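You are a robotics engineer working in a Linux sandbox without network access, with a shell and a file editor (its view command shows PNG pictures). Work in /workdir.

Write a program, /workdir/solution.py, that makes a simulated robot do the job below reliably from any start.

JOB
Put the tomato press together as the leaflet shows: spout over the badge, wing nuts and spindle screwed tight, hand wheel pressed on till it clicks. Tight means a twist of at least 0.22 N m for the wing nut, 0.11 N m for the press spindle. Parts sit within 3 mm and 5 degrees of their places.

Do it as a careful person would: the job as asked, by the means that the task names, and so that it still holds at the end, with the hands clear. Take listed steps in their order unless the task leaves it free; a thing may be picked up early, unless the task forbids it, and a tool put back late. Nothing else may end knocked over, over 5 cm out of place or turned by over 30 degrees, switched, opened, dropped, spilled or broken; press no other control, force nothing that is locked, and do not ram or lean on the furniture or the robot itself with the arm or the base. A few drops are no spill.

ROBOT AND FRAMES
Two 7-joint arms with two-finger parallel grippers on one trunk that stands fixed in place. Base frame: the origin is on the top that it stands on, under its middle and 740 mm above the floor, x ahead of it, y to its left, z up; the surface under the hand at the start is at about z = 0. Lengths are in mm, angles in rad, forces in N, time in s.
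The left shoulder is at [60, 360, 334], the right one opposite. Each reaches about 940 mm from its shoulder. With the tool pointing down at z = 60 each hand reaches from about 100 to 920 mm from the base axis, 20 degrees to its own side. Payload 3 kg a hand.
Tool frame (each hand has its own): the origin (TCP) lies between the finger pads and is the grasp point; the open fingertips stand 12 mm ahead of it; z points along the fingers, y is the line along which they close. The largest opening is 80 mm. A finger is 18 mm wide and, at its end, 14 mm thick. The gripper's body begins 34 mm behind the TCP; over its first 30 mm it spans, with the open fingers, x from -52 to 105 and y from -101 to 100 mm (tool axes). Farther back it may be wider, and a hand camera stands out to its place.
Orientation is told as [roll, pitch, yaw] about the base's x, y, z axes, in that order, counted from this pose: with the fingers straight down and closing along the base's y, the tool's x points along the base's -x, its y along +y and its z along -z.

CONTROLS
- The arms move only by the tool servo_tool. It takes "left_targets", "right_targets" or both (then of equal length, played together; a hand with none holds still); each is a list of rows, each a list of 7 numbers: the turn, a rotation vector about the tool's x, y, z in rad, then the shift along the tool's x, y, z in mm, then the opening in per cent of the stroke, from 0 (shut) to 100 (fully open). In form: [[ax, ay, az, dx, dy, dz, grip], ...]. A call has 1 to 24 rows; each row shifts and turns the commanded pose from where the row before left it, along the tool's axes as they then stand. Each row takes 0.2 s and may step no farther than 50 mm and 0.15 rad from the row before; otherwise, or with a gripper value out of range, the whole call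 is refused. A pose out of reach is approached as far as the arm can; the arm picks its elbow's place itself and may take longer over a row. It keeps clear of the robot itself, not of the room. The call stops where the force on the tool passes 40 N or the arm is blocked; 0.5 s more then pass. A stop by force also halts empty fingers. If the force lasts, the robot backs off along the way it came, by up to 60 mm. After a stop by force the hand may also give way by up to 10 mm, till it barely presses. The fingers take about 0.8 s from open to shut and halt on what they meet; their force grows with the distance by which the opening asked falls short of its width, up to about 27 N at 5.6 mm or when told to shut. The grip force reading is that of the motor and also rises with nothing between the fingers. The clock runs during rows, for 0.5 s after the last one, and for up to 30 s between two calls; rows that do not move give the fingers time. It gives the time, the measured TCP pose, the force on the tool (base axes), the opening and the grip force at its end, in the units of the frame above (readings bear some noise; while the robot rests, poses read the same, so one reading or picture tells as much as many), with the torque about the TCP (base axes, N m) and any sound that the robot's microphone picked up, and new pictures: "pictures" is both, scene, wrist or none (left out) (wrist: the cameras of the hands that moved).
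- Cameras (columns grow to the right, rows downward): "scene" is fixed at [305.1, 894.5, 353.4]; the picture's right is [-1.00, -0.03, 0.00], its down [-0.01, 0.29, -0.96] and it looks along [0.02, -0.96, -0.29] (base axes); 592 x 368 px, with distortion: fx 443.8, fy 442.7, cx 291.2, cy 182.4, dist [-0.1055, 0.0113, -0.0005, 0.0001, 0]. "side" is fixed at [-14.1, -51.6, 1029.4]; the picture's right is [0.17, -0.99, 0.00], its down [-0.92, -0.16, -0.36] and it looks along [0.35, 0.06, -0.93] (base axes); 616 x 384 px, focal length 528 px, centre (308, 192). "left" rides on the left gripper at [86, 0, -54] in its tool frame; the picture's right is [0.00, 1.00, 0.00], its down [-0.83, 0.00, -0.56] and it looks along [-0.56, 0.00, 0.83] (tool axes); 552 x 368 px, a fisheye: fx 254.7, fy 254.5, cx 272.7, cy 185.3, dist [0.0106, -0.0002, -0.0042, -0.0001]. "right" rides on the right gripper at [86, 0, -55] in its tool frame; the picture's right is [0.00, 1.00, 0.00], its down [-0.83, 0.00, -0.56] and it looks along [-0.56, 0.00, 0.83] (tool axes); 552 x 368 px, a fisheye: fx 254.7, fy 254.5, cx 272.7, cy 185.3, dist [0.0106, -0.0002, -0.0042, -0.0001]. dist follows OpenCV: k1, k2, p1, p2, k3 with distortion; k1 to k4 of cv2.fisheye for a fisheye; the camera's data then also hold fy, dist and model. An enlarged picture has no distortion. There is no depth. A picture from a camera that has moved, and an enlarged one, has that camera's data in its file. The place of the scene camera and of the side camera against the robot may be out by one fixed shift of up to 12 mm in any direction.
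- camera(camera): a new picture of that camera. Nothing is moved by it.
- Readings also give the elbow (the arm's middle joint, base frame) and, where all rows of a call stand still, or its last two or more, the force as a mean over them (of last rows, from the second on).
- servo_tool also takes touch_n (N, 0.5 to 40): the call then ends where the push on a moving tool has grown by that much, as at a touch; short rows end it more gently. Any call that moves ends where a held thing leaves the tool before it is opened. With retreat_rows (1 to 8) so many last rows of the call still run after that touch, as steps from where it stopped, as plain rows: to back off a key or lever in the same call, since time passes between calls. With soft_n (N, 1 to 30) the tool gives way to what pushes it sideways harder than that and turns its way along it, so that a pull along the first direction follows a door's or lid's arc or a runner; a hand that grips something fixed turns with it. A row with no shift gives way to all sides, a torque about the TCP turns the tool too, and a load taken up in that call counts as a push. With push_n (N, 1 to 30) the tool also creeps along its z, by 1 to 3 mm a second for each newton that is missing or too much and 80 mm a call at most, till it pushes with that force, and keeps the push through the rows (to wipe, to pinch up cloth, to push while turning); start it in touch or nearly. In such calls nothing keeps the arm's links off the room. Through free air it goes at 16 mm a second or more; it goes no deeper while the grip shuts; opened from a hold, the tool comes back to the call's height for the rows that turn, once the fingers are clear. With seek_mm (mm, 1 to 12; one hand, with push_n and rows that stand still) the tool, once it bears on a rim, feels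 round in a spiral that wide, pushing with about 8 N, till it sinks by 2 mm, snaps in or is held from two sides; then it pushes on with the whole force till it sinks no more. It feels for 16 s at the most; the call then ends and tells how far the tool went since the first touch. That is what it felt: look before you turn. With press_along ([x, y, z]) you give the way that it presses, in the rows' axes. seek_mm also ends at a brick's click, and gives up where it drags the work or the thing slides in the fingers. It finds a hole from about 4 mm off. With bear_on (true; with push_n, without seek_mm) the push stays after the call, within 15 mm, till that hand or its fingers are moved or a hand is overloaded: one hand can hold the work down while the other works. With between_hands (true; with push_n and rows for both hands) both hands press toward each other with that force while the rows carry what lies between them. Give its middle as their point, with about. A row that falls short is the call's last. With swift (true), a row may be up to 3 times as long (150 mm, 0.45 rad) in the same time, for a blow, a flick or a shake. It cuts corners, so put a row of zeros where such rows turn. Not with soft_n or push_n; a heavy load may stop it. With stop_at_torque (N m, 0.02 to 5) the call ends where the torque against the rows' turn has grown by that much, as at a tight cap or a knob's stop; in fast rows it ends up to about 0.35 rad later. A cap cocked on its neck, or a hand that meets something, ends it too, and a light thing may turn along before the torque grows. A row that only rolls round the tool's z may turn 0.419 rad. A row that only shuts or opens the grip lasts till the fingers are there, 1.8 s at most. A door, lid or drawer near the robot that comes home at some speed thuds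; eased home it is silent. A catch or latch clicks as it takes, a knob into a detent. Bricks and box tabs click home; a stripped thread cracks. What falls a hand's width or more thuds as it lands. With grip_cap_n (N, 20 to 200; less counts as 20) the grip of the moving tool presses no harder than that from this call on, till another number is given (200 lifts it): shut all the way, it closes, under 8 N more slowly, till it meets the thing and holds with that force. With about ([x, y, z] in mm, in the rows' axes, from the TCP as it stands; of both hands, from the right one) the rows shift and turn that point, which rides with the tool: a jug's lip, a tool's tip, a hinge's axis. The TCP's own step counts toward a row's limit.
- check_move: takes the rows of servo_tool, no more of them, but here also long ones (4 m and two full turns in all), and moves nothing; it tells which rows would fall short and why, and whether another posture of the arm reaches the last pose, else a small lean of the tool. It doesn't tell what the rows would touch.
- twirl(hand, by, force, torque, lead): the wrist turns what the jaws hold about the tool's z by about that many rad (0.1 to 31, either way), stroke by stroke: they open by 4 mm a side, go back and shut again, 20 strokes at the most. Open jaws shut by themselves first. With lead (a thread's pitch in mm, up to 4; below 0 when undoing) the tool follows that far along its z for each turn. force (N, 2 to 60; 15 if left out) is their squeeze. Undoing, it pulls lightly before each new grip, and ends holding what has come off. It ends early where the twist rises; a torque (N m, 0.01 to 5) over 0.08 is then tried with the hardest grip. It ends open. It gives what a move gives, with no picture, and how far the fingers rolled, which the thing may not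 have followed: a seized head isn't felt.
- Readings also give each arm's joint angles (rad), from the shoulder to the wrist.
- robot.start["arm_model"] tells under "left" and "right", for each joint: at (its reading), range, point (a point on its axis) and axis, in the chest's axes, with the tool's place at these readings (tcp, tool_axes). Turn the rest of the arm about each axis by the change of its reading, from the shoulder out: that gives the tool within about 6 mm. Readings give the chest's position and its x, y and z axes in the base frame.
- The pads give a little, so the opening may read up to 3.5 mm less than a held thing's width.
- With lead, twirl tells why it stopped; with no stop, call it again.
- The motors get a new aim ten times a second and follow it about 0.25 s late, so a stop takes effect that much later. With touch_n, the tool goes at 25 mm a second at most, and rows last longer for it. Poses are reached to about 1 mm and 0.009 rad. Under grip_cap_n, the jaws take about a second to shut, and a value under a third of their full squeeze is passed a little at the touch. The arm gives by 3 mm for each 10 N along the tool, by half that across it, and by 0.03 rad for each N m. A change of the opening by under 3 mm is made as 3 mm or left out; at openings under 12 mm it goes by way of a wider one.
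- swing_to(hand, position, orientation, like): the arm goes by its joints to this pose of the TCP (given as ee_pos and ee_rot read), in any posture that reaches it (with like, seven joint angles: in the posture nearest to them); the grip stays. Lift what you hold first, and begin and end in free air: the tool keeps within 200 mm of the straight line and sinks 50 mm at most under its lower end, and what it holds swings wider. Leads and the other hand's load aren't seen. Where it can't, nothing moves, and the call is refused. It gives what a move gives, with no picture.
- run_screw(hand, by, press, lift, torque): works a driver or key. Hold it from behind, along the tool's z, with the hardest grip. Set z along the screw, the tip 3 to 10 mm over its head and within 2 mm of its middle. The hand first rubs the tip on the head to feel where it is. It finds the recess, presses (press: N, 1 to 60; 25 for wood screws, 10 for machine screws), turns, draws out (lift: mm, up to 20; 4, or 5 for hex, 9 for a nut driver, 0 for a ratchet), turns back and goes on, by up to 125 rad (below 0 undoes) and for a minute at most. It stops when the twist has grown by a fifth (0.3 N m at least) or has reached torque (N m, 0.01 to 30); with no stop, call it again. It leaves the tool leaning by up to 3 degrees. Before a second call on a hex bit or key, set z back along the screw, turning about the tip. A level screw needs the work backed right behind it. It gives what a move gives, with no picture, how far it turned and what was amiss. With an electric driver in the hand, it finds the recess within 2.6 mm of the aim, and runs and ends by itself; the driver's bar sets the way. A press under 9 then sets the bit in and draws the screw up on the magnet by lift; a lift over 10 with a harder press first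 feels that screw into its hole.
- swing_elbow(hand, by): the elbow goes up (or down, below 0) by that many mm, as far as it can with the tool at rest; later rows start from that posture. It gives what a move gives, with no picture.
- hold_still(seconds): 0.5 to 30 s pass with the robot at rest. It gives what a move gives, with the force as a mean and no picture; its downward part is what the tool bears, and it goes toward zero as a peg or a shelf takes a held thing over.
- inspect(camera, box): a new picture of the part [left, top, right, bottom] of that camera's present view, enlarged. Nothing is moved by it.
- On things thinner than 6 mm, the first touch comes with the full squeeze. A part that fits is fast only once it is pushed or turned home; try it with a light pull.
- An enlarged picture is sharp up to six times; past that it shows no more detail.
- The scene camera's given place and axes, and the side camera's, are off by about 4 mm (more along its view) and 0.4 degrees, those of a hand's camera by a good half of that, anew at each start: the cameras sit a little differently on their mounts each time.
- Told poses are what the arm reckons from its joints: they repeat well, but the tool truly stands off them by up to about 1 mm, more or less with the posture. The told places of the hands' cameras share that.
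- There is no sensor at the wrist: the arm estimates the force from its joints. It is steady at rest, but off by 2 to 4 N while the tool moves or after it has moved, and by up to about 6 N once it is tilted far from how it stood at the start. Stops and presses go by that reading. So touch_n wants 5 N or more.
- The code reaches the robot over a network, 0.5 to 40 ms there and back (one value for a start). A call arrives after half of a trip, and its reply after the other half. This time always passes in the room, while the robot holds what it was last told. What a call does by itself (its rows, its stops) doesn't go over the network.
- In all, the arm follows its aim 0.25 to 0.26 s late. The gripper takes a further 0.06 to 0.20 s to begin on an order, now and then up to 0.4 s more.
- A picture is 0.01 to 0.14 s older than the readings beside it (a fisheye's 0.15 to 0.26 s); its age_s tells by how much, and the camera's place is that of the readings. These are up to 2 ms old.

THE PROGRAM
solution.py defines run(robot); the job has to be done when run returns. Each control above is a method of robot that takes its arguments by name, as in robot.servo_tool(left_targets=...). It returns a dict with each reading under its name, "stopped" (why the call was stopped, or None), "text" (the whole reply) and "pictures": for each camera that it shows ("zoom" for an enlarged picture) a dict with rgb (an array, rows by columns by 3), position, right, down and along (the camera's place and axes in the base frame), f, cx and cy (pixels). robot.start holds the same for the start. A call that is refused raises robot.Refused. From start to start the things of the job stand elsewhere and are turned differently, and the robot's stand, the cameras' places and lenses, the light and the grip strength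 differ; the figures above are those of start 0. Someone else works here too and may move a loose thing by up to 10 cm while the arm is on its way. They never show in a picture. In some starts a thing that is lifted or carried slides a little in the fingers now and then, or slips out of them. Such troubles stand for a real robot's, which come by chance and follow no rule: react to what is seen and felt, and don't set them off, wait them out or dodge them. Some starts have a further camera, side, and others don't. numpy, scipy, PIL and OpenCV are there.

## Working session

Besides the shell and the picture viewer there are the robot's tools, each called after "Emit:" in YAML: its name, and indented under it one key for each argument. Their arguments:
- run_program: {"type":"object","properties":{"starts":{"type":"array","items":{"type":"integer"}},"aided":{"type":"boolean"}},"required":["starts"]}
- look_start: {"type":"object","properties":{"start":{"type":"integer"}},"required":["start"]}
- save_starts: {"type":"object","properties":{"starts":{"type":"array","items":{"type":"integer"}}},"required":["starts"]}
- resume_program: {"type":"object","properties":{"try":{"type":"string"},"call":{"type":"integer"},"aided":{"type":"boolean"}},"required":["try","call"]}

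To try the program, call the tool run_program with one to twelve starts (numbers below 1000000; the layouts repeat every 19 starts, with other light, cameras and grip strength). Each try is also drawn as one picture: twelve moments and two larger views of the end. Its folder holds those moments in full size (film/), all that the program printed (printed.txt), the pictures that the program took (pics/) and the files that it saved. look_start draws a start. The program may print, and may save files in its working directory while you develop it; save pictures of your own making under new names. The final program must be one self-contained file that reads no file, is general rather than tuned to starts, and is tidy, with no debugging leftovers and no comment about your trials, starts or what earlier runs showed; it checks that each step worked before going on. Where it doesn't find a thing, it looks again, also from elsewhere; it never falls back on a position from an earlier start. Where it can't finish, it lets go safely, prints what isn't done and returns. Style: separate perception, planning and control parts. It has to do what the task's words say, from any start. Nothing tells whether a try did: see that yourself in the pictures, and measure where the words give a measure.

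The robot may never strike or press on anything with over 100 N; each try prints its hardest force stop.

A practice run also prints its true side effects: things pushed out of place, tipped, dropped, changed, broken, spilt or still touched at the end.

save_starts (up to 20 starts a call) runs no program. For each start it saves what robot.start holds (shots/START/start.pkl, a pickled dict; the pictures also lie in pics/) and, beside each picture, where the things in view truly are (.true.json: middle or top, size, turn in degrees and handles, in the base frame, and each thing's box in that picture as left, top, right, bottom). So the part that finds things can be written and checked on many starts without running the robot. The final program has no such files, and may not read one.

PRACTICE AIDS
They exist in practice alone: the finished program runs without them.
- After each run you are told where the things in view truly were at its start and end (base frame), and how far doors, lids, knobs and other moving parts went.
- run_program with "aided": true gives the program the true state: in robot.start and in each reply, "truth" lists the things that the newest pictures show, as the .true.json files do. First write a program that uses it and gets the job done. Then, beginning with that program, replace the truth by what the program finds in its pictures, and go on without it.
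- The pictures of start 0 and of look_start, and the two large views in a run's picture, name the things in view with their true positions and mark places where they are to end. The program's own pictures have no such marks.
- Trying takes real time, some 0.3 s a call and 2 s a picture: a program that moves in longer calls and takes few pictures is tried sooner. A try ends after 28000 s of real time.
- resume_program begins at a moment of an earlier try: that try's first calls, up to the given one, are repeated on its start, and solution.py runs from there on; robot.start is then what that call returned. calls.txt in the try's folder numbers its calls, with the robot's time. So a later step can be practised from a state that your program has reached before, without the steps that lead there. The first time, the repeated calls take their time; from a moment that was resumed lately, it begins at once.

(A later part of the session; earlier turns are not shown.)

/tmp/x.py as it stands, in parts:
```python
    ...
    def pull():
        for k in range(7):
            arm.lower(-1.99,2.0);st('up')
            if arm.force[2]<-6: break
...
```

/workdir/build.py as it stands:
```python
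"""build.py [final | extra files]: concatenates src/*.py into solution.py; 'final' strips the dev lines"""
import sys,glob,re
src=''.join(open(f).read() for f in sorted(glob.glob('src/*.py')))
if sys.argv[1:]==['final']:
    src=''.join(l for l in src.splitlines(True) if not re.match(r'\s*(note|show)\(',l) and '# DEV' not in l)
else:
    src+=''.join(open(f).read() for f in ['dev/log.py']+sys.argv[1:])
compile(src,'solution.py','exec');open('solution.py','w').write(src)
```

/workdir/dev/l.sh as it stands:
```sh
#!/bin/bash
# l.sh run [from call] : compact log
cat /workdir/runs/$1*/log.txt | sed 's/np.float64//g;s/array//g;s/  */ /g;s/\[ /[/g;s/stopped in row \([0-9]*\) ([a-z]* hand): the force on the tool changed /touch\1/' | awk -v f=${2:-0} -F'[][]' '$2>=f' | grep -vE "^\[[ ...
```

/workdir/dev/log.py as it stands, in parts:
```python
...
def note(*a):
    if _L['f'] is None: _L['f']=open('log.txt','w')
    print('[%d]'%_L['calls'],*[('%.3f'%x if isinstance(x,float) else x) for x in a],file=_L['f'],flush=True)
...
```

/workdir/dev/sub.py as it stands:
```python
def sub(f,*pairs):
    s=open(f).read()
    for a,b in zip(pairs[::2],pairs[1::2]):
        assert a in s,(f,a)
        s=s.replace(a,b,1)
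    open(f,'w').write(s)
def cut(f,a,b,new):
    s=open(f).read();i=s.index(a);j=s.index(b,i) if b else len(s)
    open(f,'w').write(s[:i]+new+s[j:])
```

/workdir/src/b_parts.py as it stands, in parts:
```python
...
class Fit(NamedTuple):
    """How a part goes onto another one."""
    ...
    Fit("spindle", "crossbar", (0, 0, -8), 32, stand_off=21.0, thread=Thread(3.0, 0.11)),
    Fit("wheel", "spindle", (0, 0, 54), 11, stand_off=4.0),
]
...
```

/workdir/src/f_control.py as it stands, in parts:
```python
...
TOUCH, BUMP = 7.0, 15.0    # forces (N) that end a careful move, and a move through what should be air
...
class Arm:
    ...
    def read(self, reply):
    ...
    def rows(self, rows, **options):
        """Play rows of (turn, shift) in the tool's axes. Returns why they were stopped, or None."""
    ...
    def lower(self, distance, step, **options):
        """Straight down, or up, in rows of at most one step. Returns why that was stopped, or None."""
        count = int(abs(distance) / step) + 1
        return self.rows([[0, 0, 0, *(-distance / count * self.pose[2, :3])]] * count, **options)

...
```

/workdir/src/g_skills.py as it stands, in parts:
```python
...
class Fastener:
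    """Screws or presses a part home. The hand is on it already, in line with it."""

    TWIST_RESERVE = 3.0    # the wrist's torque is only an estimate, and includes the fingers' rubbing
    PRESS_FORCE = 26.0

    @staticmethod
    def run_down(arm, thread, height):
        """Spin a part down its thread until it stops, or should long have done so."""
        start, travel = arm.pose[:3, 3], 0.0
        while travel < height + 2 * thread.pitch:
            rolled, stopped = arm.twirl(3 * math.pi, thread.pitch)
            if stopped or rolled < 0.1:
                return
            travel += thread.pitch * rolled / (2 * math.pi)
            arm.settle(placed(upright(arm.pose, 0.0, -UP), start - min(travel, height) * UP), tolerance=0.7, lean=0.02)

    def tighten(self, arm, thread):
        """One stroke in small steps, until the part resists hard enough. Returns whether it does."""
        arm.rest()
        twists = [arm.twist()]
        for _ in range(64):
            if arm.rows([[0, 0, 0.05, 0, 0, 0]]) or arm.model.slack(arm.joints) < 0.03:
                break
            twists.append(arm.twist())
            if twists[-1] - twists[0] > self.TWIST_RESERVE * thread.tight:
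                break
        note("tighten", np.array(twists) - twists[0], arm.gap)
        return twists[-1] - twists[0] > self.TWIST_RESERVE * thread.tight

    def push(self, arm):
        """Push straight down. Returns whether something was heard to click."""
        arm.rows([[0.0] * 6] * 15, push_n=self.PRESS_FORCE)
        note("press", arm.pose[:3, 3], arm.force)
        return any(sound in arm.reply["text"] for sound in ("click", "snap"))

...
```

```bash
cd /workdir; W=260 dev/l.sh 036 1030 | grep -v "TRUTH [^h]\|settle" | sed "s/'t', //" | cut -c1-200 | tail -90; grep -A45 "pushed" runs/036*/log.txt | grep -v "^\[" | grep -v "^left\|^right" | head
```

```text
[1036] press [297.43 55.00 -0.27] -1.660 moved [-0.06 -0.01 0.02] 0.607
[1036] examine spindle [297.39 55.38 151.19] 0.000 moved [-0.31 0.39 -1.28] 0.723
[1036] CHECK spindle [0.41 0.29 -1.30] -1.004 -1.301
[1036] ===== wheel left [338.21 -327.76 20.55] 0.256 56 1.757 True 68.000 68.000 0.000
[1050] examine wheel [338.62 -327.81 18.20] 0.000 moved [0.41 -0.05 -2.35] 0.818
[1052] down False [0.28 0.11 -1.21] [2.60 -0.80 -0.40]
[1053] TRUTH hand wheel 339.000 -327.000 22.000 0 0
[1053] shut 54.500 [2.60 -0.80 -0.20]
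[1054] TRUTH hand wheel 339.000 -328.000 34.000 0 0
[1055] TRUTH hand wheel 338.000 -327.000 69.000 0 0
[1057] grip wheel 54.500 [0.03 0.17 0.66] [-0.00 -0.01 -0.00] 0.786
[1058] TRUTH hand wheel 336.000 -188.000 173.000 0 7
[1059] TRUTH hand wheel 319.000 -76.000 234.000 0 5
[1060] TRUTH hand wheel 297.000 55.000 239.000 0 0
[1061] TRUTH hand wheel 319.000 15.000 240.000 0 0
[1062] TRUTH hand wheel 319.000 15.000 239.000 0 0
[1064] TRUTH hand wheel 297.000 55.000 238.000 0 0
[1065] TRUTH hand wheel 319.000 93.000 239.000 0 0
[1068] TRUTH hand wheel 298.000 55.000 239.000 0 0
[1068] press [297.72 57.75 -1.20] -1.661 moved [0.29 2.76 -0.93] 0.759
[1068] support spindle [298.21 57.73 118.74] moved [0.12 -0.06 -0.32] 0.715
[1069] TRUTH hand wheel 298.000 56.000 239.000 0 0
[1070] grip wheel 54.500 [0.08 0.17 0.42] [0.00 -0.02 -0.00] 0.814
[1071] TRUTH hand wheel 298.000 57.000 204.000 0 1
[1072] TRUTH hand wheel 298.000 57.000 196.000 0 1
[1073] TRUTH hand wheel 298.000 57.000 189.000 0 1
[1073] inserted [0.91 -0.40 -2.65] [2.90 0.50 0.40] [0.08 0.14 -0.02]
[1073] before [299.00 57.20 196.50] [2.90 0.50 0.40] 54.500 None ['stopped', 'text', 'chest position', 'chest axes', 'truth', 'pictures']
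[1074] TRUTH hand wheel 298.000 57.000 191.000 0 1
[1074] up [298.80 57.40 198.40] [2.10 0.40 -1.50] 54.100 None ['stopped', 'text', 'chest position', 'chest axes', 'truth', 'pictures']
[1075] TRUTH hand wheel 298.000 57.000 193.000 0 1
[1075] up [299.00 57.20 200.40] [1.40 0.40 -1.80] 54.100 None ['stopped', 'text', 'chest position', 'chest axes', 'truth', 'pictures']
[1076] TRUTH hand wheel 298.000 57.000 195.000 0 1
[1076] up [298.70 57.60 202.20] [1.70 0.90 0.40] 54.100 None ['stopped', 'text', 'chest position', 'chest axes', 'truth', 'pictures']
[1077] TRUTH hand wheel 298.000 57.000 197.000 0 1
[1077] up [298.80 57.50 204.20] [0.20 0.50 1.20] 54.100 None ['stopped', 'text', 'chest position', 'chest axes', 'truth', 'pictures']
[1078] TRUTH hand wheel 298.000 57.000 199.000 0 1
[1078] up [298.90 57.60 206.20] [2.60 0.20 0.30] 54.100 None ['stopped', 'text', 'chest position', 'chest axes', 'truth', 'pictures']
[1079] TRUTH hand wheel 298.000 57.000 201.000 0 1
[1079] up [298.80 57.50 207.90] [2.50 0.70 -0.50] 54.100 None ['stopped', 'text', 'chest position', 'chest axes', 'truth', 'pictures']
[1080] TRUTH hand wheel 298.000 57.000 203.000 0 1
[1080] up [298.90 57.50 210.50] [2.30 1.00 -0.10] 54.100 None ['stopped', 'text', 'chest position', 'chest axes', 'truth', 'pictures']
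[1081] TRUTH hand wheel 298.000 57.000 190.000 0 1
[1081] down [299.00 57.20 196.80] [0.50 0.40 1.00] 54.100 None ['stopped', 'text', 'chest position', 'chest axes', 'truth', 'pictures']
[1082] REPLY ['heard: snap']
[1082] TRUTH hand wheel 298.000 57.000 188.000 0 0
[1082] press [299.00 57.50 194.80] [-4.80 8.80 26.30]
[1082] True
[1082] pushed [299.00 57.50 194.80] [-4.80 8.80 26.30] 54.100 None ['stopped', 'text', 'chest position', 'chest axes', 'heard', 'truth', 'pictures']
[1082] t: 1808.8
left_ee_pos: [299.0, 57.5, 194.8]
left_elbow: [29.9, 332.1, 658.0]
right_ee_pos: [379.5, -359.9, 486.4]
left joints allow a turn about the tool's z of: [4.538, -1.92]
[1083] rest [299.00 57.40 194.80] [-4.70 8.80 26.30] 54.100 None ['stopped', 'text', 'chest position', 'chest axes', 'truth', 'pictures']
[1084] zero [299.00 57.40 194.80] [-4.80 8.70 26.30] 54.100 None ['stopped', 'text', 'chest position', 'chest axes', 'truth', 'pictures']
[1085] up [299.00 57.50 194.80] [-3.70 6.90 22.10] 54.100 None ['stopped', 'text', 'chest position', 'chest axes', 'truth', 'pictures']
[1086] up [299.00 57.50 194.80] [-3.00 5.40 16.90] 54.100 None ['stopped', 'text', 'chest position', 'chest axes', 'truth', 'pictures']
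[1087] up [299.00 57.50 194.80] [-1.70 3.80 11.40] 54.100 None ['stopped', 'text', 'chest position', 'chest axes', 'truth', 'pictures']
[1088] up [299.00 57.50 194.80] [-0.20 2.30 6.30] 54.100 None ['stopped', 'text', 'chest position', 'chest axes', 'truth', 'pictures']
[1089] up [298.90 57.50 194.80] [1.70 0.10 -0.50] 54.100 None ['stopped', 'text', 'chest position', 'chest axes', 'truth', 'pictures']
[1090] up [298.90 57.50 194.90] [2.70 -0.80 -7.20] 54.100 None ['stopped', 'text', 'chest position', 'chest axes', 'truth', 'pictures']
[1091] down [298.90 57.50 194.80] [0.90 1.20 2.00] 54.100 touch6by as much as was asked; the commanded pose now lies on the row's line, as far along as the tool got ['stopped', 'text', 'chest position
[1092] press [299.00 57.40 194.80] [-5.60 8.60 26.50]
[1092] False
[1092] pushed [299.00 57.40 194.80] [-5.60 8.60 26.50] 54.100 None ['stopped', 'text', 'chest position', 'chest axes', 'truth', 'pictures']
[1093] eased [298.90 57.50 194.80] [1.00 0.90 1.90] 54.100 None ['stopped', 'text', 'chest position', 'chest axes', 'truth', 'pictures']
[1094] touch7by as much as was asked; the commanded pose now lies on the row's line, as far along as the tool got
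[1094] pull [298.90 57.50 194.80] [0.70 1.20 1.40] 54.100 touch7by as much as was asked; the commanded pose now lies on the row's line, as far along as the tool got ['stopped', 'text', 'chest position
[1095] press [299.00 57.40 194.80] [-5.80 8.70 26.00]
[1095] False
[1095] pushed [299.00 57.40 194.80] [-5.80 8.70 26.00] 54.100 None ['stopped', 'text', 'chest position', 'chest axes', 'truth', 'pictures']
[1096] open 68.300 [1.50 0.80 1.80]
[1104] press [297.80 57.86 -0.53] -1.664 moved [0.08 0.11 0.67] 0.768
[1104] examine wheel [298.14 57.68 185.00] 0.000 moved [-0.08 -0.04 -0.28] 0.866
[1104] CHECK wheel [0.22 0.05 -0.95] 1.648 -0.955
[1107] TRUTH hand wheel [298.0, 57.0, 188.0] -37.000 0 [174.0, 201.0]
chest position: [-0.1, -0.0, 334.1]
chest axes: [[1.0, 0.0, 0.0003], [0.0, 1.0, 0.0], [-0.0003, 0.0, 1.0]]
heard: snap
```

```bash
cd /workdir; cat > /tmp/e.py <<'EOF'
exec(open('dev/sub.py').read())
cut('src/g_skills.py','    def push(self',None,'''    @staticmethod
    def push(arm, force):
        """Push straight down, then ease off. Returns whether something was heard to click."""
        arm.rows([[0.0] * 6] * 15, push_n=force)
        note("push", arm.pose[:3, 3], arm.force, arm.reply.get("heard"))
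        clicked = any(sound in str(arm.reply.get("heard")) for sound in ("click", "snap"))
        arm.rows([[0.0] * 6] * 10, push_n=1.0)
        return clicked

    def press(self, arm):
        """Press a part home. Returns whether it clicked, or else holds against a light pull."""
        if self.push(arm, 26.0):
            return True
        holds = bool(arm.lower(-7.0, 0.5, touch_n=TOUCH))
        note("pull", holds, arm.pose[:3, 3], arm.force)
        return self.push(arm, 30.0) or holds
''')
sub('src/g_skills.py','    PRESS_FORCE = 26.0\n','')
sub('src/b_parts.py','Fit("wheel", "spindle", (0, 0, 54), 11, stand_off=4.0)','Fit("wheel", "spindle", (0, 0, 54), 11, stand_off=2.0)')
EOF
python3 /tmp/e.py; python3 build.py
```

```text
(no output)
```

Emit:
run_program:
  starts: [38,39,41,43]
  aided: true

```text
start 38: the program ran to its end; ended at 1447 s after 1026 calls; force stops 0; side effects: none; picture: runs/037_start38/film.png
truly, at the start (base frame, mm): press base middle [312.0, -15.0, 78.0], turned -170.0 degrees; juice basin middle [400.0, 363.0, 21.0], turned -90.0 degrees; draining disc middle [256.0, 368.0, 19.0], turned -90.0 degrees; pierced drum middle [395.0, 153.0, 41.0], turned -177.0 degrees; pressing plate middle [269.0, 213.0, 40.0], turned -90.0 degrees; thrust button middle [262.0, -241.0, 15.0], turned -120.0 degrees; press crossbar middle [430.0, -250.0, 20.0], turned -90.0 degrees; column sleeve middle [360.0, -150.0, 63.0], turned -90.0 degrees; washer middle [270.0, -145.0, 18.0], turned -90.0 degrees; column sleeve middle [360.0, -205.0, 63.0], turned -90.0 degrees; washer middle [270.0, -195.0, 18.0], turned -90.0 degrees; wing nut middle [210.0, -335.0, 8.0], turned -170.0 degrees; wing nut middle [228.0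, -295.0, 16.0], turned -136.0 degrees; press spindle middle [319.0, -171.0, 20.0], turned -158.0 degrees; hand wheel middle [365.0, -374.0, 22.0], turned 76.0 degrees; press leaflet middle [625.0, 93.0, 133.0], turned -91.0 degrees
truly, at the end (base frame, mm): press base middle [312.0, -15.0, 78.0], turned -170.0 degrees; juice basin middle [311.0, -4.0, 31.0], turned -170.0 degrees; draining disc middle [314.0, -16.0, 33.0], turned -59.0 degrees; pierced drum middle [315.0, -16.0, 55.0], turned -92.0 degrees; pressing plate middle [315.0, -16.0, 76.0], turned 161.0 degrees; thrust button middle [315.0, -16.0, 107.0], turned -14.0 degrees; press crossbar middle [313.0, -16.0, 140.0], turned -170.0 degrees; column sleeve middle [231.0, -31.0, 73.0], turned -38.0 degrees; washer middle [231.0, -31.0, 146.0], turned -60.0 degrees; column sleeve middle [392.0, -1.0, 73.0], turned 129.0 degrees; washer middle [393.0, -1.0, 146.0], turned -90.0 degrees; wing nut middle [210.0, -335.0, 8.0], turned -170.0 degrees; wing nut middle [230.0, -293.0, 16.0], turned -136.0 degrees; press spindle middle [324.0, -187.0, 20.0], turned -72.0 degrees; hand wheel middle [365.0, -374.0, 22.0], turned 76.0 degrees
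At the nut: the left arm finds no way to where it is needed. Looking again.
At the nut: the left arm finds no way to where it is needed. Looking again.
At the nut: the left arm finds no way to where it is needed. Looking again.
At the nut: the left hand did not get where it was sent (out of reach). Looking again.
At the nut: the left hand did not get where it was sent (out of reach). Looking again.
At the nut: the left hand did not get where it was sent (out of reach). Looking again.
At the nut: the left arm finds no way to where it is needed. Looking again.
At the nut: the left hand did not get where it was sent (out of reach). Looking again.
Stopped, as the left hand did not get where it was sent (out of reach). Not done: nut, nut, spindle, wheel.

start 39: the program ran to its end; ended at 2726 s after 1935 calls; force stops 0; side effects: none; picture: runs/037_start39/film.png
truly, at the start (base frame, mm): press base middle [241.0, 51.0, 78.0], turned 161.0 degrees; juice basin middle [399.0, 408.0, 21.0], turned -87.0 degrees; draining disc middle [259.0, 391.0, 19.0], turned 12.0 degrees; pierced drum middle [422.0, 254.0, 41.0], turned -87.0 degrees; pressing plate middle [277.0, 251.0, 40.0], turned -87.0 degrees; thrust button middle [221.0, -258.0, 15.0], turned 68.0 degrees; press crossbar middle [419.0, -248.0, 20.0], turned 92.0 degrees; column sleeve middle [360.0, -100.0, 63.0], turned -90.0 degrees; washer middle [270.0, -95.0, 18.0], turned -90.0 degrees; column sleeve middle [360.0, -155.0, 63.0], turned -90.0 degrees; washer middle [270.0, -145.0, 18.0], turned -90.0 degrees; wing nut middle [232.0, -165.0, 16.0], turned -88.0 degrees; wing nut middle [311.0, -84.0, 16.0], turned 92.0 degrees; press spindle middle [330.0, -247.0, 20.0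], turned 38.0 degrees; hand wheel middle [341.0, -317.0, 22.0], turned 88.0 degrees; press leaflet middle [611.0, 72.0, 133.0], turned -91.0 degrees
truly, at the end (base frame, mm): press base middle [237.0, 48.0, 78.0], turned 163.0 degrees; juice basin middle [240.0, 61.0, 31.0], turned 163.0 degrees; draining disc middle [237.0, 50.0, 33.0], turned -136.0 degrees; pierced drum middle [237.0, 49.0, 55.0], turned -157.0 degrees; pressing plate middle [237.0, 48.0, 76.0], turned -32.0 degrees; thrust button middle [237.0, 48.0, 107.0], turned 43.0 degrees; press crossbar middle [238.0, 48.0, 140.0], turned 163.0 degrees; column sleeve middle [315.0, 23.0, 73.0], turned 100.0 degrees; washer middle [159.0, 72.0, 145.0], turned -118.0 degrees; column sleeve middle [158.0, 72.0, 73.0], turned -53.0 degrees; washer middle [316.0, 24.0, 146.0], turned 93.0 degrees; wing nut middle [159.0, 72.0, 157.0], turned 161.0 degrees; wing nut middle [263.0, 39.0, 60.0], turned 30.0 degrees; press spindle middle [346.0, -259.0, 20.0], turned -53.0 degrees; hand wheel middle [347.0, -318.0, 22.0], turned 87.0 degrees
At the disc: the left arm finds no way to where it is needed. Looking again.
At the disc: the left arm finds no way to where it is needed. Looking again.
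At the plate: the plate is not where it was. Looking again.
At the nut: the right arm finds no way to where it is needed. Looking again.
At the nut: the right arm finds no way to where it is needed. Looking again.
At the nut: the right arm was stopped: stopped (right hand): the arm was blocked (hand on something outside); the commanded pose is now the measured one. Looking again.
At the nut: the right arm was stopped: stopped (right hand): the arm was blocked; the commanded pose is now the measured one. Looking again.
At the nut: the nut slipped out of the fingers. Looking again.
At the nut: no nut is to be seen. Looking again.
At the nut: no nut is to be seen. Looking again.
At the nut: no nut is to be seen. Looking again.
At the nut: no nut is to be seen. Looking again.
At the nut: no nut is to be seen. Looking again.
At the nut: no nut is to be seen. Looking again.
At the nut: no nut is to be seen. Looking again.
Stopped, as no nut is to be seen. Not done: nut, spindle, wheel.

start 41: the program ran to its end; ended at 854 s after 620 calls; force stops 0; side effects: none; picture: runs/037_start41/film.png
truly, at the start (base frame, mm): press base middle [245.0, 57.0, 78.0], turned 165.0 degrees; juice basin middle [454.0, 403.0, 21.0], turned -78.0 degrees; draining disc middle [258.0, 405.0, 19.0], turned -87.0 degrees; pierced drum middle [425.0, 254.0, 41.0], turned -87.0 degrees; pressing plate middle [278.0, 239.0, 40.0], turned 89.0 degrees; thrust button middle [234.0, -288.0, 15.0], turned -13.0 degrees; press crossbar middle [439.0, -100.0, 20.0], turned 77.0 degrees; column sleeve middle [360.0, -100.0, 63.0], turned -90.0 degrees; washer middle [270.0, -95.0, 18.0], turned -90.0 degrees; column sleeve middle [360.0, -155.0, 63.0], turned -90.0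 degrees; washer middle [270.0, -145.0, 18.0], turned -90.0 degrees; wing nut middle [318.0, -167.0, 16.0], turned 73.0 degrees; wing nut middle [446.0, -300.0, 16.0], turned 46.0 degrees; press spindle middle [245.0, -205.0, 20.0], turned -86.0 degrees; hand wheel middle [352.0, -288.0, 22.0], turned -90.0 degrees; press leaflet middle [625.0, 41.0, 133.0], turned -91.0 degrees
truly, at the end (base frame, mm): press base middle [245.0, 57.0, 78.0], turned 165.0 degrees; juice basin middle [249.0, 68.0, 31.0], turned 165.0 degrees; draining disc middle [247.0, 56.0, 33.0], turned 163.0 degrees; pierced drum middle [248.0, 56.0, 55.0], turned -136.0 degrees; pressing plate middle [248.0, 56.0, 76.0], turned 67.0 degrees; thrust button middle [247.0, 56.0, 107.0], turned 58.0 degrees; press crossbar middle [245.0, 57.0, 140.0], turned -15.0 degrees; column sleeve middle [324.0, 36.0, 73.0], turned 81.0 degrees; washer middle [166.0, 77.0, 146.0], turned 157.0 degrees; column sleeve middle [166.0, 78.0, 73.0], turned -57.0 degrees; washer middle [271.0, -145.0, 18.0], turned -90.0 degrees; wing nut middle [319.0, -165.0, 16.0], turned 73.0 degrees; wing nut middle [448.0, -299.0, 16.0], turned 46.0 degrees; press spindle middle [263.0, -205.0, 20.0], turned 1.0 degrees; hand wheel middle [352.0, -288.0, 22.0], turned -90.0 degrees
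At the drum: the drum is not where it was. Looking again.
At the washer: the right arm finds no way to where it is needed. Looking again.
At the washer: the right arm finds no way to where it is needed. Looking again.
At the washer: the right arm was stopped: stopped (right hand): the arm was blocked (hand on something outside); the commanded pose is now the measured one. Looking again.
At the washer: the right arm was stopped: stopped (right hand): the arm was blocked; the commanded pose is now the measured one. Looking again.
At the washer: the right arm was stopped: stopped (right hand): the arm was blocked (hand on something outside); the commanded pose is now the measured one. Looking again.
At the washer: the right arm was stopped: stopped (right hand): the arm was blocked; the commanded pose is now the measured one. Looking again.
At the washer: the right arm was stopped: stopped (right hand): the arm was blocked (hand on something outside); the commanded pose is now the measured one. Looking again.
At the washer: the right arm was stopped: stopped (right hand): the arm was blocked (hand on something outside); the commanded pose is now the measured one. Looking again.
Stopped, as the right arm was stopped: stopped (right hand): the arm was blocked (hand on something outside); the commanded pose is now the measured one. Not done: washer, nut, nut, spindle, wheel.

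start 43: the program ran to its end; ended at 1666 s after 1111 calls; force stops 0; side effects: none; picture: runs/037_start43/film.png
truly, at the start (base frame, mm): press base middle [278.0, 57.0, 78.0], turned -18.0 degrees; juice basin middle [472.0, 378.0, 21.0], turned 91.0 degrees; draining disc middle [257.0, 415.0, 19.0], turned -90.0 degrees; pierced drum middle [387.0, 235.0, 41.0], turned -79.0 degrees; pressing plate middle [270.0, 260.0, 40.0], turned -90.0 degrees; thrust button middle [290.0, -320.0, 15.0], turned 16.0 degrees; press crossbar middle [471.0, -257.0, 18.0], turned -80.0 degrees; column sleeve middle [360.0, -100.0, 63.0], turned -90.0 degrees; washer middle [270.0, -95.0, 18.0], turned -90.0 degrees; column sleeve middle [360.0, -155.0, 63.0], turned -90.0 degrees; washer middle [270.0, -145.0, 18.0], turned -90.0 degrees; wing nut middle [213.0, -117.0, 8.0], turned 57.0 degrees; wing nut middle [252.0, -251.0, 16.0], turned 118.0 degrees; press spindle middle [310.0, -127.0, 20.0], turned -148.0 degrees; hand wheel middle [352.0, -288.0, 22.0], turned -90.0 degrees; press leaflet middle [607.0, 78.0, 133.0], turned -92.0 degrees
truly, at the end (base frame, mm): press base middle [278.0, 57.0, 78.0], turned -18.0 degrees; juice basin middle [276.0, 46.0, 31.0], turned -17.0 degrees; draining disc middle [280.0, 57.0, 33.0], turned 90.0 degrees; pierced drum middle [281.0, 56.0, 55.0], turned -159.0 degrees; pressing plate middle [282.0, 57.0, 76.0], turned -153.0 degrees; thrust button middle [282.0, 57.0, 107.0], turned -146.0 degrees; press crossbar middle [278.0, 58.0, 140.0], turned 162.0 degrees; column sleeve middle [355.0, 32.0, 73.0], turned 158.0 degrees; washer middle [356.0, 33.0, 145.0], turned -11.0 degrees; column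 sleeve middle [200.0, 82.0, 73.0], turned -36.0 degrees; washer middle [201.0, 83.0, 146.0], turned -60.0 degrees; wing nut middle [213.0, -117.0, 8.0], turned 57.0 degrees; wing nut middle [356.0, 32.0, 157.0], turned -56.0 degrees; press spindle middle [316.0, -141.0, 20.0], turned -70.0 degrees; hand wheel middle [352.0, -288.0, 22.0], turned -90.0 degrees
At the basin: the basin slipped out of the fingers. Looking again.
At the washer: the fingers met something on their way to the washer. Looking again.
At the nut: no way was found to take the nut to its place. Looking again.
At the nut: no way was found to take the nut to its place. Looking again.
At the nut: no way was found to take the nut to its place. Looking again.
At the nut: no way was found to take the nut to its place. Looking again.
At the nut: no way was found to take the nut to its place. Looking again.
At the nut: no way was found to take the nut to its place. Looking again.
At the nut: no way was found to take the nut to its place. Looking again.
At the nut: no way was found to take the nut to its place. Looking again.
Stopped, as no way was found to take the nut to its place. Not done: nut, spindle, wheel.
```

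```bash
cd /workdir; cat > dev/t.sh <<'EOF'
#!/bin/bash
# t.sh run_start [from] [to]: main events
W=${W:-190} /workdir/dev/l.sh $1 ${2:-0} | awk -v t=${3:-99999} -F'[][]' '$2<=t' | grep -E "=====|TROUBLE|refused|replan|REPLY|swing off|twirl|tighten|push|pull" | sed 's/\.00\b//g;s/\.000\b//g;s/\(\.[0-9][0-9]\)[0-9]*/\1/g'
EOF
chmod +x dev/t.sh; dev/t.sh 037_start41 300 | head -40; grep -E "^(5[3-9][0-9]|60[0-9]) " runs/037_start41/moves.txt | cut -c1-230 | head -50
```

```text
[311] ===== button left [237.60 -288.11 14.90] 0.25 24 1.81 True 36 36 0
[354] ===== sleeve right [363.96 -154.48 63] 50 20 1.79 True 32 32 0
[408] ===== sleeve left [363.43 -99.65 63] 0.25 20 1.24 True 32 32 0
[464] ===== crossbar right [442.71 -99.93 20] 0.25 32 0.33 True 44 44 0
[538] ===== washer right [273.24 -94.69 17.50] 0.25 22 1.81 True 34 34 0
[550] replan [-2.93 -2.29 -0] 0.01
[550] ===== washer right [270.31 -96.98 17.50] 0.25 22 1.88 True 34 34 0
[589] ===== washer left [273.26 -144.20 17.50] 0.25 22 1.45 True 34 34 0
[592] TROUBLE the right arm finds no way to where it is needed
[599] TROUBLE the right arm finds no way to where it is needed
[606] REPLY ['stops so far: 1']
[606] swing off right [-0.18 0.14 0.44 1.91 0.12 1.78 0.26] [0.58 -0.06 -0.04 -0.47 -0.09 0.20 -0.62] [-76.79 220.80 197.74]
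[606] TROUBLE the right arm was stopped: stopped (right hand): the arm was blocked (hand on something outside); the commanded pose is now the measured one
[608] REPLY ['stops so far: 2']
[608] swing off right [0.24 0.09 0.60 1.68 0.12 1.79 -0.09] [0.17 -0 -0.20 -0.22 -0.08 0.16 -0.22] [22.91 -18.44 78.47]
[608] TROUBLE the right arm was stopped: stopped (right hand): the arm was blocked; the commanded pose is now the measured one
[610] REPLY ['stops so far: 3']
[610] swing off right [0.23 0.11 0.46 1.71 0.11 1.84 -0.04] [0.18 -0.03 -0.06 -0.22 -0.05 0.09 -0.24] [-21.69 46.12 95.17]
[610] TROUBLE the right arm was stopped: stopped (right hand): the arm was blocked (hand on something outside); the commanded pose is now the measured one
[612] REPLY ['stops so far: 4']
[612] swing off right [-0.18 0.14 0.44 1.91 0.12 1.78 0.26] [0.58 -0.07 -0.04 -0.40 -0.07 0.15 -0.52] [-81.89 224 178.14]
[612] TROUBLE the right arm was stopped: stopped (right hand): the arm was blocked; the commanded pose is now the measured one
[614] REPLY ['stops so far: 5']
[614] swing off right [-0.18 0.14 0.44 1.91 0.12 1.78 0.26] [0.58 -0.08 -0.04 -0.38 -0.06 0.13 -0.50] [-81.49 222.90 174.94]
[614] TROUBLE the right arm was stopped: stopped (right hand): the arm was blocked (hand on something outside); the commanded pose is now the measured one
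[616] REPLY ['stops so far: 6']
[616] swing off right [-0.18 0.14 0.44 1.91 0.12 1.78 0.26] [0.58 -0.08 -0.05 -0.38 -0.06 0.13 -0.48] [-80.39 221.50 173.64]
[616] TROUBLE the right arm was stopped: stopped (right hand): the arm was blocked (hand on something outside); the commanded pose is now the measured one
[618] REPLY ['stops so far: 7']
[618] swing off right [-0.18 0.14 0.44 1.91 0.12 1.78 0.26] [0.58 -0.09 -0.05 -0.36 -0.06 0.12 -0.47] [-80.29 219.90 171.04]
[618] TROUBLE the right arm was stopped: stopped (right hand): the arm was blocked (hand on something outside); the commanded pose is now the measured one
530 servo r 2 [245.10  58.60 189.20] [ 0.01  0.00 -0.26] [ 0.65 -0.04  0.51  2.53  0.04  0.64  1.39] [ 1.60  0.40 -1.10] 43.9   
531 servo r 5 [205.70 -10.50 260.20] [ 0.01  0.00 -0.26] [ 0.74 -0.47  0.45  2.71  0.26  0.87  1.23] [2.70 1.70 0.60] 43.9   
534 servo r 4 [244.10  58.40 188.50] [ 0.01  0.00 -0.26] [ 0.62 -0.04  0.54  2.53  0.04  0.64  1.39] [2.20 1.70 1.40] 43.9   
535 servo r 3 [223.10  97.80 220.00] [ 0.01  0.00 -0.26] [ 0.65 -0.03  0.58  2.42  0.02  0.74  1.47] [1.00 0.60 0.00] 43.9   
538 servo r 3 [244.50  58.30 188.60] [ 0.01  0.00 -0.26] [ 0.61 -0.04  0.55  2.53  0.04  0.64  1.39] [2.40 0.10 1.20] 43.9   
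539 servo r 1 [244.30  58.40 188.80] [ 0.01  0.00 -0.25] [ 0.61 -0.04  0.55  2.53  0.04  0.64  1.38] [ 2.10  0.00 -0.20] 34.1   
540 swing r 0 [339.20  16.20 196.60] [-0.28 -0.10  0.95] [-0.04 -0.07  1.03  2.53 -0.40  0.60  0.38] [1.00 1.50 0.40] 34.1   
541 swing r 0 [415.20 -40.90 190.00] [-0.33  0.45  2.09] [-0.71 -0.11  1.53  2.54 -0.83  0.56 -0.63] [0.30 2.50 0.00] 34.1   
542 swing r 0 [272.70 -94.80 133.40] [0.00 0.00 2.62] [-1.09  0.56  1.76  2.84 -0.98  0.68 -1.05] [2.10 1.10 0.30] 34.1   
543 servo r 3 [228.60 -94.70 133.40] [0.00 0.00 2.62] [-1.12  0.58  1.87  2.92 -0.99  0.68 -0.94] [2.20 0.30 2.00] 34.1   
546 servo r 3 [272.60 -95.30 133.50] [-0.00  0.00  2.62] [-1.10  0.56  1.77  2.84 -0.98  0.68 -1.05] [1.30 1.80 0.60] 34.1   
547 servo r 4 [341.90 -53.80 133.20] [ 0.01 -0.00  2.62] [-0.77  0.53  1.47  2.61 -0.89  0.70 -1.17] [-0.60  1.40  0.50] 34.1   
550 servo r 4 [272.60 -95.10 133.90] [0.00 0.00 2.62] [-1.10  0.55  1.78  2.84 -0.96  0.67 -1.06] [3.20 3.20 2.10] 34.1   
551 servo r 1 [272.50 -95.10 133.80] [0.00 0.00 2.62] [-1.10  0.55  1.78  2.84 -0.96  0.67 -1.06] [3.30 3.10 1.90] 34.1   
552 swing r 0 [270.60 -96.30 114.30] [ 0.00  0.00 -2.04] [-0.99  0.55  1.63  2.84 -1.07  0.63 -2.62] [ 3.10 -1.10  1.70] 34.1   
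553 servo r 3 [231.40 -74.80 114.00] [ 0.00  0.00 -2.04] [-0.88  0.52  1.66  2.85 -1.04  0.61 -2.49] [0.00 0.00 0.90] 34.1   
556 servo r 3 [270.70 -96.30 114.10] [ 0.00  0.00 -2.04] [-0.99  0.54  1.63  2.84 -1.07  0.63 -2.62] [1.90 2.10 0.00] 34.1   
557 servo r 4 [339.80 -56.10 113.40] [-0.00 -0.00 -2.04] [-0.70  0.58  1.38  2.60 -1.00  0.69 -2.72] [0.60 0.40 0.60] 34.1   
560 servo r 3 [270.60 -95.20 115.00] [ 0.00  0.00 -2.04] [-0.99  0.54  1.64  2.83 -1.06  0.63 -2.62] [2.40 1.60 0.70] 34.1   
561 servo r 3 [271.60 -96.40  50.30] [-0.00  0.00 -2.04] [-0.49  0.50  1.08  2.76 -1.30  0.45 -2.44] [0.90 0.80 0.00] 34.1   
562 servo r 11 [271.50 -96.40  28.90] [-0.00  0.00 -2.04] [-0.39  0.57  0.95  2.72 -1.43  0.46 -2.35] [-0.10  1.50  1.90] 34.1 {'touch_n': 8.0}  
563 servo r 6 [271.50 -96.50  28.60] [-0.00  0.00 -2.04] [-0.39  0.57  0.95  2.72 -1.43  0.46 -2.35] [0.30 1.50 1.40] 19.5   
564 servo r 4 [271.60 -96.10  40.50] [-0.00  0.00 -2.04] [-0.43  0.53  1.01  2.74 -1.36  0.45 -2.40] [ 1.00 -0.10  1.60] 19.5   
565 servo r 4 [271.00 -96.40 114.70] [-0.00  0.00 -2.04] [-1.01  0.47  1.67  2.85 -0.98  0.57 -2.67] [0.30 1.50 0.10] 19.5   
568 swing r 0 [ 504.20 -125.10  210.50] [0.04 0.12 2.24] [-0.35  0.08  0.87  2.34 -0.27  0.79 -1.53] [-0.10  0.80 -0.60] 19.5   
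569 swing r 0 [350.20  16.20 203.80] [0.01 0.07 2.31] [-0.12 -0.02  1.05  2.44 -0.07  0.74 -1.32] [1.20 0.70 0.00] 19.5   
570 swing r 0 [167.50  77.80 202.20] [-0.00  0.01  2.36] [ 0.62 -0.10  0.72  2.54  0.10  0.69 -1.10] [ 0.50  1.40 -0.70] 19.5   
571 servo r 4 [168.20 158.60 202.50] [-0.00  0.00  2.36] [ 0.64  0.17  0.73  2.27 -0.17  0.75 -0.87] [-0.40  1.00 -0.10] 19.5   
574 servo r 4 [167.60  78.10 202.10] [-0.00  0.00  2.35] [ 0.59 -0.11  0.74  2.54  0.11  0.68 -1.10] [ 0.90  2.10 -1.00] 19.5   
579 servo r 2 [166.60  76.80 175.60] [-0.01  0.04  2.35] [ 0.58 -0.03  0.77  2.55 -0.04  0.62 -0.98] [2.00 0.70 0.80] 19.5   
580 servo r 1 [167.60  77.00 175.60] [-0.01  0.04  2.35] [ 0.57 -0.02  0.77  2.55 -0.04  0.62 -0.98] [1.10 1.10 0.20] 19.5   
581 servo r 1 [167.50  77.00 175.60] [-0.01  0.04  2.35] [ 0.57 -0.02  0.77  2.55 -0.04  0.62 -0.98] [1.00 1.00 0.30] 19.5   
582 servo r 11 [167.20  78.00 168.00] [-0.02  0.04  2.35] [ 0.57  0.00  0.76  2.55 -0.08  0.59 -0.95] [0.30 1.40 6.20] 19.5 {'touch_n': 7.0}  
583 servo r 2 [167.00  78.00 160.80] [-0.01  0.04  2.35] [ 0.57  0.03  0.76  2.55 -0.11  0.58 -0.93] [-3.20  1.50  1.00] 19.5 {'touch_n': 7.0}  
584 servo r 3 [166.80  78.20 159.10] [-0.01  0.04  2.36] [ 0.57  0.04  0.76  2.55 -0.12  0.58 -0.92] [-3.40  2.70  1.30] 19.5 {'touch_n': 7.0}  
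585 servo r 1 [166.70  78.20 159.00] [-0.01  0.04  2.35] [ 0.57  0.04  0.76  2.55 -0.12  0.58 -0.92] [ 0.10  0.60 -0.20] 34.6   
586 servo r 4 [168.00  77.00 170.40] [-0.01  0.04  2.35] [ 0.57 -0.01  0.76  2.55 -0.07  0.61 -0.96] [ 2.00  2.30 -1.20] 34.6   
587 servo r 2 [167.20  76.50 202.40] [-0.01  0.04  2.35] [ 0.59 -0.11  0.76  2.54  0.05  0.70 -1.05] [ 1.70  0.70 -0.80] 34.6   
590 servo r 2 [166.90  77.10 242.60] [-0.01  0.04  2.35] [ 0.62 -0.21  0.72  2.50  0.13  0.81 -1.11] [ 1.10  1.30 -0.90] 34.6 {'touch_n': 15.0}  
591 servo r 2 [167.70  77.40 282.70] [-0.01  0.04  2.35] [ 0.64 -0.29  0.69  2.45  0.17  0.93 -1.15] [0.00 0.30 0.90] 34.6 {'touch_n': 15.0}  
592 servo r 2 [167.40  77.50 322.50] [-0.01  0.04  2.35] [ 0.65 -0.35  0.65  2.39  0.19  1.05 -1.18] [ 0.90  0.10 -0.50] 34.6 {'touch_n': 15.0}  
593 servo r 2 [166.90  77.80 362.50] [-0.01  0.04  2.35] [ 0.66 -0.39  0.62  2.32  0.20  1.16 -1.19] [ 0.20  0.90 -1.20] 34.6 {'touch_n': 15.0}  
594 servo r 2 [166.70  78.30 403.10] [-0.01  0.04  2.35] [ 0.66 -0.41  0.60  2.23  0.19  1.26 -1.19] [ 0.30  0.90 -1.30] 34.6 {'touch_n': 15.0}  
595 servo r 1 [167.10  77.80 443.20] [-0.01  0.04  2.35] [ 0.66 -0.42  0.58  2.14  0.18  1.36 -1.19] [3.30 0.00 0.80] 34.6 {'touch_n': 15.0}  
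596 servo r 1 [167.00  78.10 442.70] [-0.01  0.05  2.35] [ 0.66 -0.41  0.58  2.13  0.18  1.37 -1.19] [1.10 0.00 1.30] 79.8   
597 servo r 2 [166.70  78.20 482.40] [-0.01  0.05  2.35] [ 0.66 -0.41  0.57  2.03  0.17  1.47 -1.19] [ 0.80  1.10 -0.70] 79.8 {'touch_n': 15.0}  
598 servo r 1 [166.90  77.90 522.40] [-0.01  0.05  2.35] [ 0.65 -0.39  0.56  1.92  0.15  1.57 -1.18] [2.10 0.80 1.10] 79.8 {'touch_n': 15.0}  
599 servo r 1 [166.80  77.70 562.60] [-0.01  0.05  2.35] [ 0.65 -0.35  0.56  1.78  0.14  1.67 -1.17] [0.00 1.70 0.50] 79.8 {'touch_n': 15.0}  
600 servo r 1 [166.90  77.50 603.30] [-0.01  0.05  2.35] [ 0.64 -0.30  0.56  1.63  0.11  1.78 -1.15] [1.80 0.10 0.10] 79.8 {'touch_n': 15.0}  
601 servo r 1 [166.80  77.00 642.70] [-0.01  0.05  2.35] [ 0.63 -0.23  0.58  1.46  0.08  1.89 -1.13] [ 1.10 -0.20  1.40] 79.8 {'touch_n': 15.0}  
```

```bash
cd /workdir; dev/t.sh 037_start38 560 | head -24; echo; dev/t.sh 037_start39 100 | grep -v "twirl" | head -70
```

```text
[601] ===== washer left [270.46 -194.35 17.50] 0.25 22 1.59 True 34 34 0
[646] ===== washer left held 17.76 21.80 0.12 True 21.80 33.80 0
[656] ===== washer left held 23.47 21.80 0.16 True 21.80 33.80 0
[685] ===== nut left [227.89 -294.84 16.24] 88.20 41.19 4.64 True 53.19 53.19 0
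[688] refused left [0.76 0.54 0.36 1.86 -0.11 0.87 -1.30] [1.02 0.77 0.33 1.70 -0.30 0.70 -2.48]
[690] refused left [0.88 0.66 0.36 1.78 -0.21 0.78 -1.88] [1.02 0.77 0.33 1.70 -0.30 0.70 -2.48]
[692] refused left [0.96 0.71 0.33 1.74 -0.24 0.74 -2.19] [1.02 0.77 0.33 1.70 -0.30 0.70 -2.48]
[693] TROUBLE the left arm finds no way to where it is needed
[728] ===== nut left [229.20 -292.80 16.61] 86.45 40.67 6.77 True 52.67 52.67 0
[734] refused left [0.59 0.44 0.21 1.90 -0.21 0.93 0.49] [1.08 0.76 0.26 1.70 -0.27 0.72 0.67]
[736] refused left [0.83 0.60 0.24 1.80 -0.24 0.83 0.58] [1.08 0.76 0.26 1.70 -0.27 0.72 0.67]
[737] TROUBLE the left arm finds no way to where it is needed
[771] ===== nut left [229.16 -292.67 16.76] 85.53 40.55 6.84 True 52.55 52.55 0
[776] refused left [0.43 0.35 0.40 1.95 -0.36 1.02 0.58] [0.90 0.81 0.47 1.68 -0.49 0.77 0.81]
[778] refused left [0.68 0.58 0.42 1.81 -0.42 0.90 0.69] [0.90 0.81 0.47 1.68 -0.49 0.77 0.81]
[779] TROUBLE the left arm finds no way to where it is needed
[813] ===== nut left [229.13 -292.62 16.83] 85.12 40.82 6.03 True 52.82 52.82 0
[819] TROUBLE the left hand did not get where it was sent (out of reach)
[853] ===== nut left [228.98 -292.66 16.89] 84.74 40.53 6.84 True 52.53 52.53 0
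[859] TROUBLE the left hand did not get where it was sent (out of reach)
[893] ===== nut left [229.17 -292.72 16.80] 85.27 40.51 7.01 True 52.51 52.51 0
[899] TROUBLE the left hand did not get where it was sent (out of reach)
[933] ===== nut left [229.03 -292.78 16.79] 85.36 40.78 6.50 True 52.78 52.78 0
[938] refused left [0.38 0.31 0.38 1.96 -0.37 0.98 -1.65] [0.91 0.80 0.46 1.70 -0.48 0.76 -2.34]

[110] ===== disc left [260.49 390.57 18.85] 30.00 23.60 5.52 [350 385.44 8] 35.60 35.60 0
[143] ===== disc left [350 385.44 19.15] 0.25 23.60 2.51 True 35.60 35.60 0
[163] TROUBLE the left arm finds no way to where it is needed
[169] TROUBLE the left arm finds no way to where it is needed
[204] ===== disc left held 0.28 24.10 0.67 True 24.10 36.10 0
[208] refused left [-0.90 -0.26 1.25 2.37 -0.64 1.09 -0.67] [-1.04 0.01 1.86 2.38 -0.97 0.87 -1]
[236] ===== drum left [422.12 254.48 41] 0.25 3 0.60 True 15 15 0
[286] ===== plate right [277.57 250.17 40] 0.25 23.60 0.95 True 35.60 35.60 0
[301] TROUBLE the plate is not where it was
[333] ===== plate right [346.85 283.85 40] 0.25 23.60 1.21 True 35.60 35.60 0
[346] replan [-3.84 1.78 0] 0.01
[346] ===== plate right [343.01 285.63 40] 0.25 23.60 1.21 True 35.60 35.60 0
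[397] ===== button left [221.94 -257.96 14.90] 0.25 24 1.75 True 36 36 0
[417] ===== button left held 1.98 23.40 0.77 True 23.40 35.40 0
[441] ===== sleeve right [360.41 -154.25 63] 50 20 1.70 True 32 32 0
[499] ===== sleeve left [360.10 -99.78 63] 0.25 20 1.24 True 32 32 0
[549] ===== crossbar right [418.53 -246.83 20] 0.25 32 0.61 True 44 44 0
[604] ===== washer right [270.15 -95.08 17.50] 0.25 22 1.98 True 34 34 0
[641] ===== washer left [270.18 -144.57 17.50] 0.25 22 1.45 True 34 34 0
[690] ===== nut left [232.45 -164.69 15.92] 60.45 41.35 2.63 True 53.35 53.35 0
[699] replan [-0.67 -3.36 -0.32] 0.33
[699] ===== nut left [231.62 -165.49 15.87] 60.01 40.70 5.58 True 52.70 52.70 0
[733] ===== fasten nut 7.60 right 2.71 [-0.26 0.73 1.57 2.48 -0.98 0.94 -2.96]
[767] ===== fasten nut 0 right 1.16 [-0.24 0.69 1.54 2.50 -0.96 0.89 -2.47]
[845] tighten [0 -0.08 -0.11 -0.02 -0.13 -0.05 -0.04 -0.12 -0.18 -0.08 -0.15 -0.05 -0.06 -0.11 -0.04 -0.15 -0.07 -0.22 -0.10 -0 -0.14 -0.14 -0.22 -0.14 0.03 -0.09 -0.26 -0.18 -0.15 -0.
[855] ===== fasten nut 0 right 2.68 [-0.24 0.72 1.54 2.50 -0.99 0.91 -2.96]
[859] TROUBLE the right arm finds no way to where it is needed
[866] TROUBLE the right arm finds no way to where it is needed
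[873] REPLY ['stops so far: 1']
[873] swing off right [-0.18 0.14 0.44 1.91 0.12 1.78 0.26] [0.24 -0.07 0.29 -0.46 -0.06 0.19 -0.42] [-81.59 216.30 207.44]
[873] TROUBLE the right arm was stopped: stopped (right hand): the arm was blocked (hand on something outside); the commanded pose is now the measured one
[875] REPLY ['stops so far: 2']
[875] swing off right [0.01 0.08 0.82 1.69 0.14 1.79 0.03] [0.06 -0.01 -0.08 -0.21 -0.08 0.16 -0.16] [23.59 -22.38 83.21]
[875] TROUBLE the right arm was stopped: stopped (right hand): the arm was blocked; the commanded pose is now the measured one
[906] ===== nut right [158.56 70.88 151.38] 15.00 41.50 0.64 True 53.50 53.50 0
[916] replan [0.40 1.79 4.31] 0.00
[916] ===== fasten nut 0.81 right 2.71 [-0.25 0.73 1.55 2.50 -1 0.92 -2.96]
[995] tighten [0 -0.03 -0.07 -0.14 -0.19 -0.13 -0.10 -0.17 -0.23 -0.19 -0.25 -0.11 -0.18 -0.31 -0.22 -0.24 -0.11 -0.38 -0.23 -0.27 -0.14 -0.37 -0.30 -0.24 -0.08 -0.20 -0.29 -0.21 -0.14 -0
[1005] ===== fasten nut 0 left 2.93 [1.75 -0.49 -0.66 3 -0.53 0.61 0.89]
[1089] tighten [0 -0.12 -0.12 -0.05 -0.12 -0.13 -0.04 -0.07 -0.08 -0.07 0.02 0.11 0.09 -0.01 -0.05 -0.05 0.02 0.09 0.09 0.04 0.05 -0.01 0 0.02 -0.07 -0.11 -0.06 -0.11 -0.01 -0.02 0.02 
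[1099] ===== fasten nut 0 left 1.95 [0.79 -0.48 0.59 3 0.47 0.60 0.75]
[1131] tighten [0 0.02 0.01 -0.05 -0.03 -0.09 -0.04 0 0.05 0.11 0.20 0.18 0.12 0.25 0.53 0.55 0.62 0.73] 18.20
[1143] ===== nut right [311.61 -86.24 16.48] 90 10.50 3.32 [384.61 -19.83 9.02] 32.50 32.50 0
[1185] ===== nut right [395 -19.83 8.48] 92.97 40.44 5.78 True 52.44 52.44 0
[1209] TROUBLE the nut slipped out of the fingers
[1300] TROUBLE no nut is to be seen
[1392] TROUBLE no nut is to be seen
[1481] TROUBLE no nut is to be seen
[1572] TROUBLE no nut is to be seen
[1661] TROUBLE no nut is to be seen
[1753] TROUBLE no nut is to be seen
[1842] TROUBLE no nut is to be seen
[1934] TROUBLE no nut is to be seen
```

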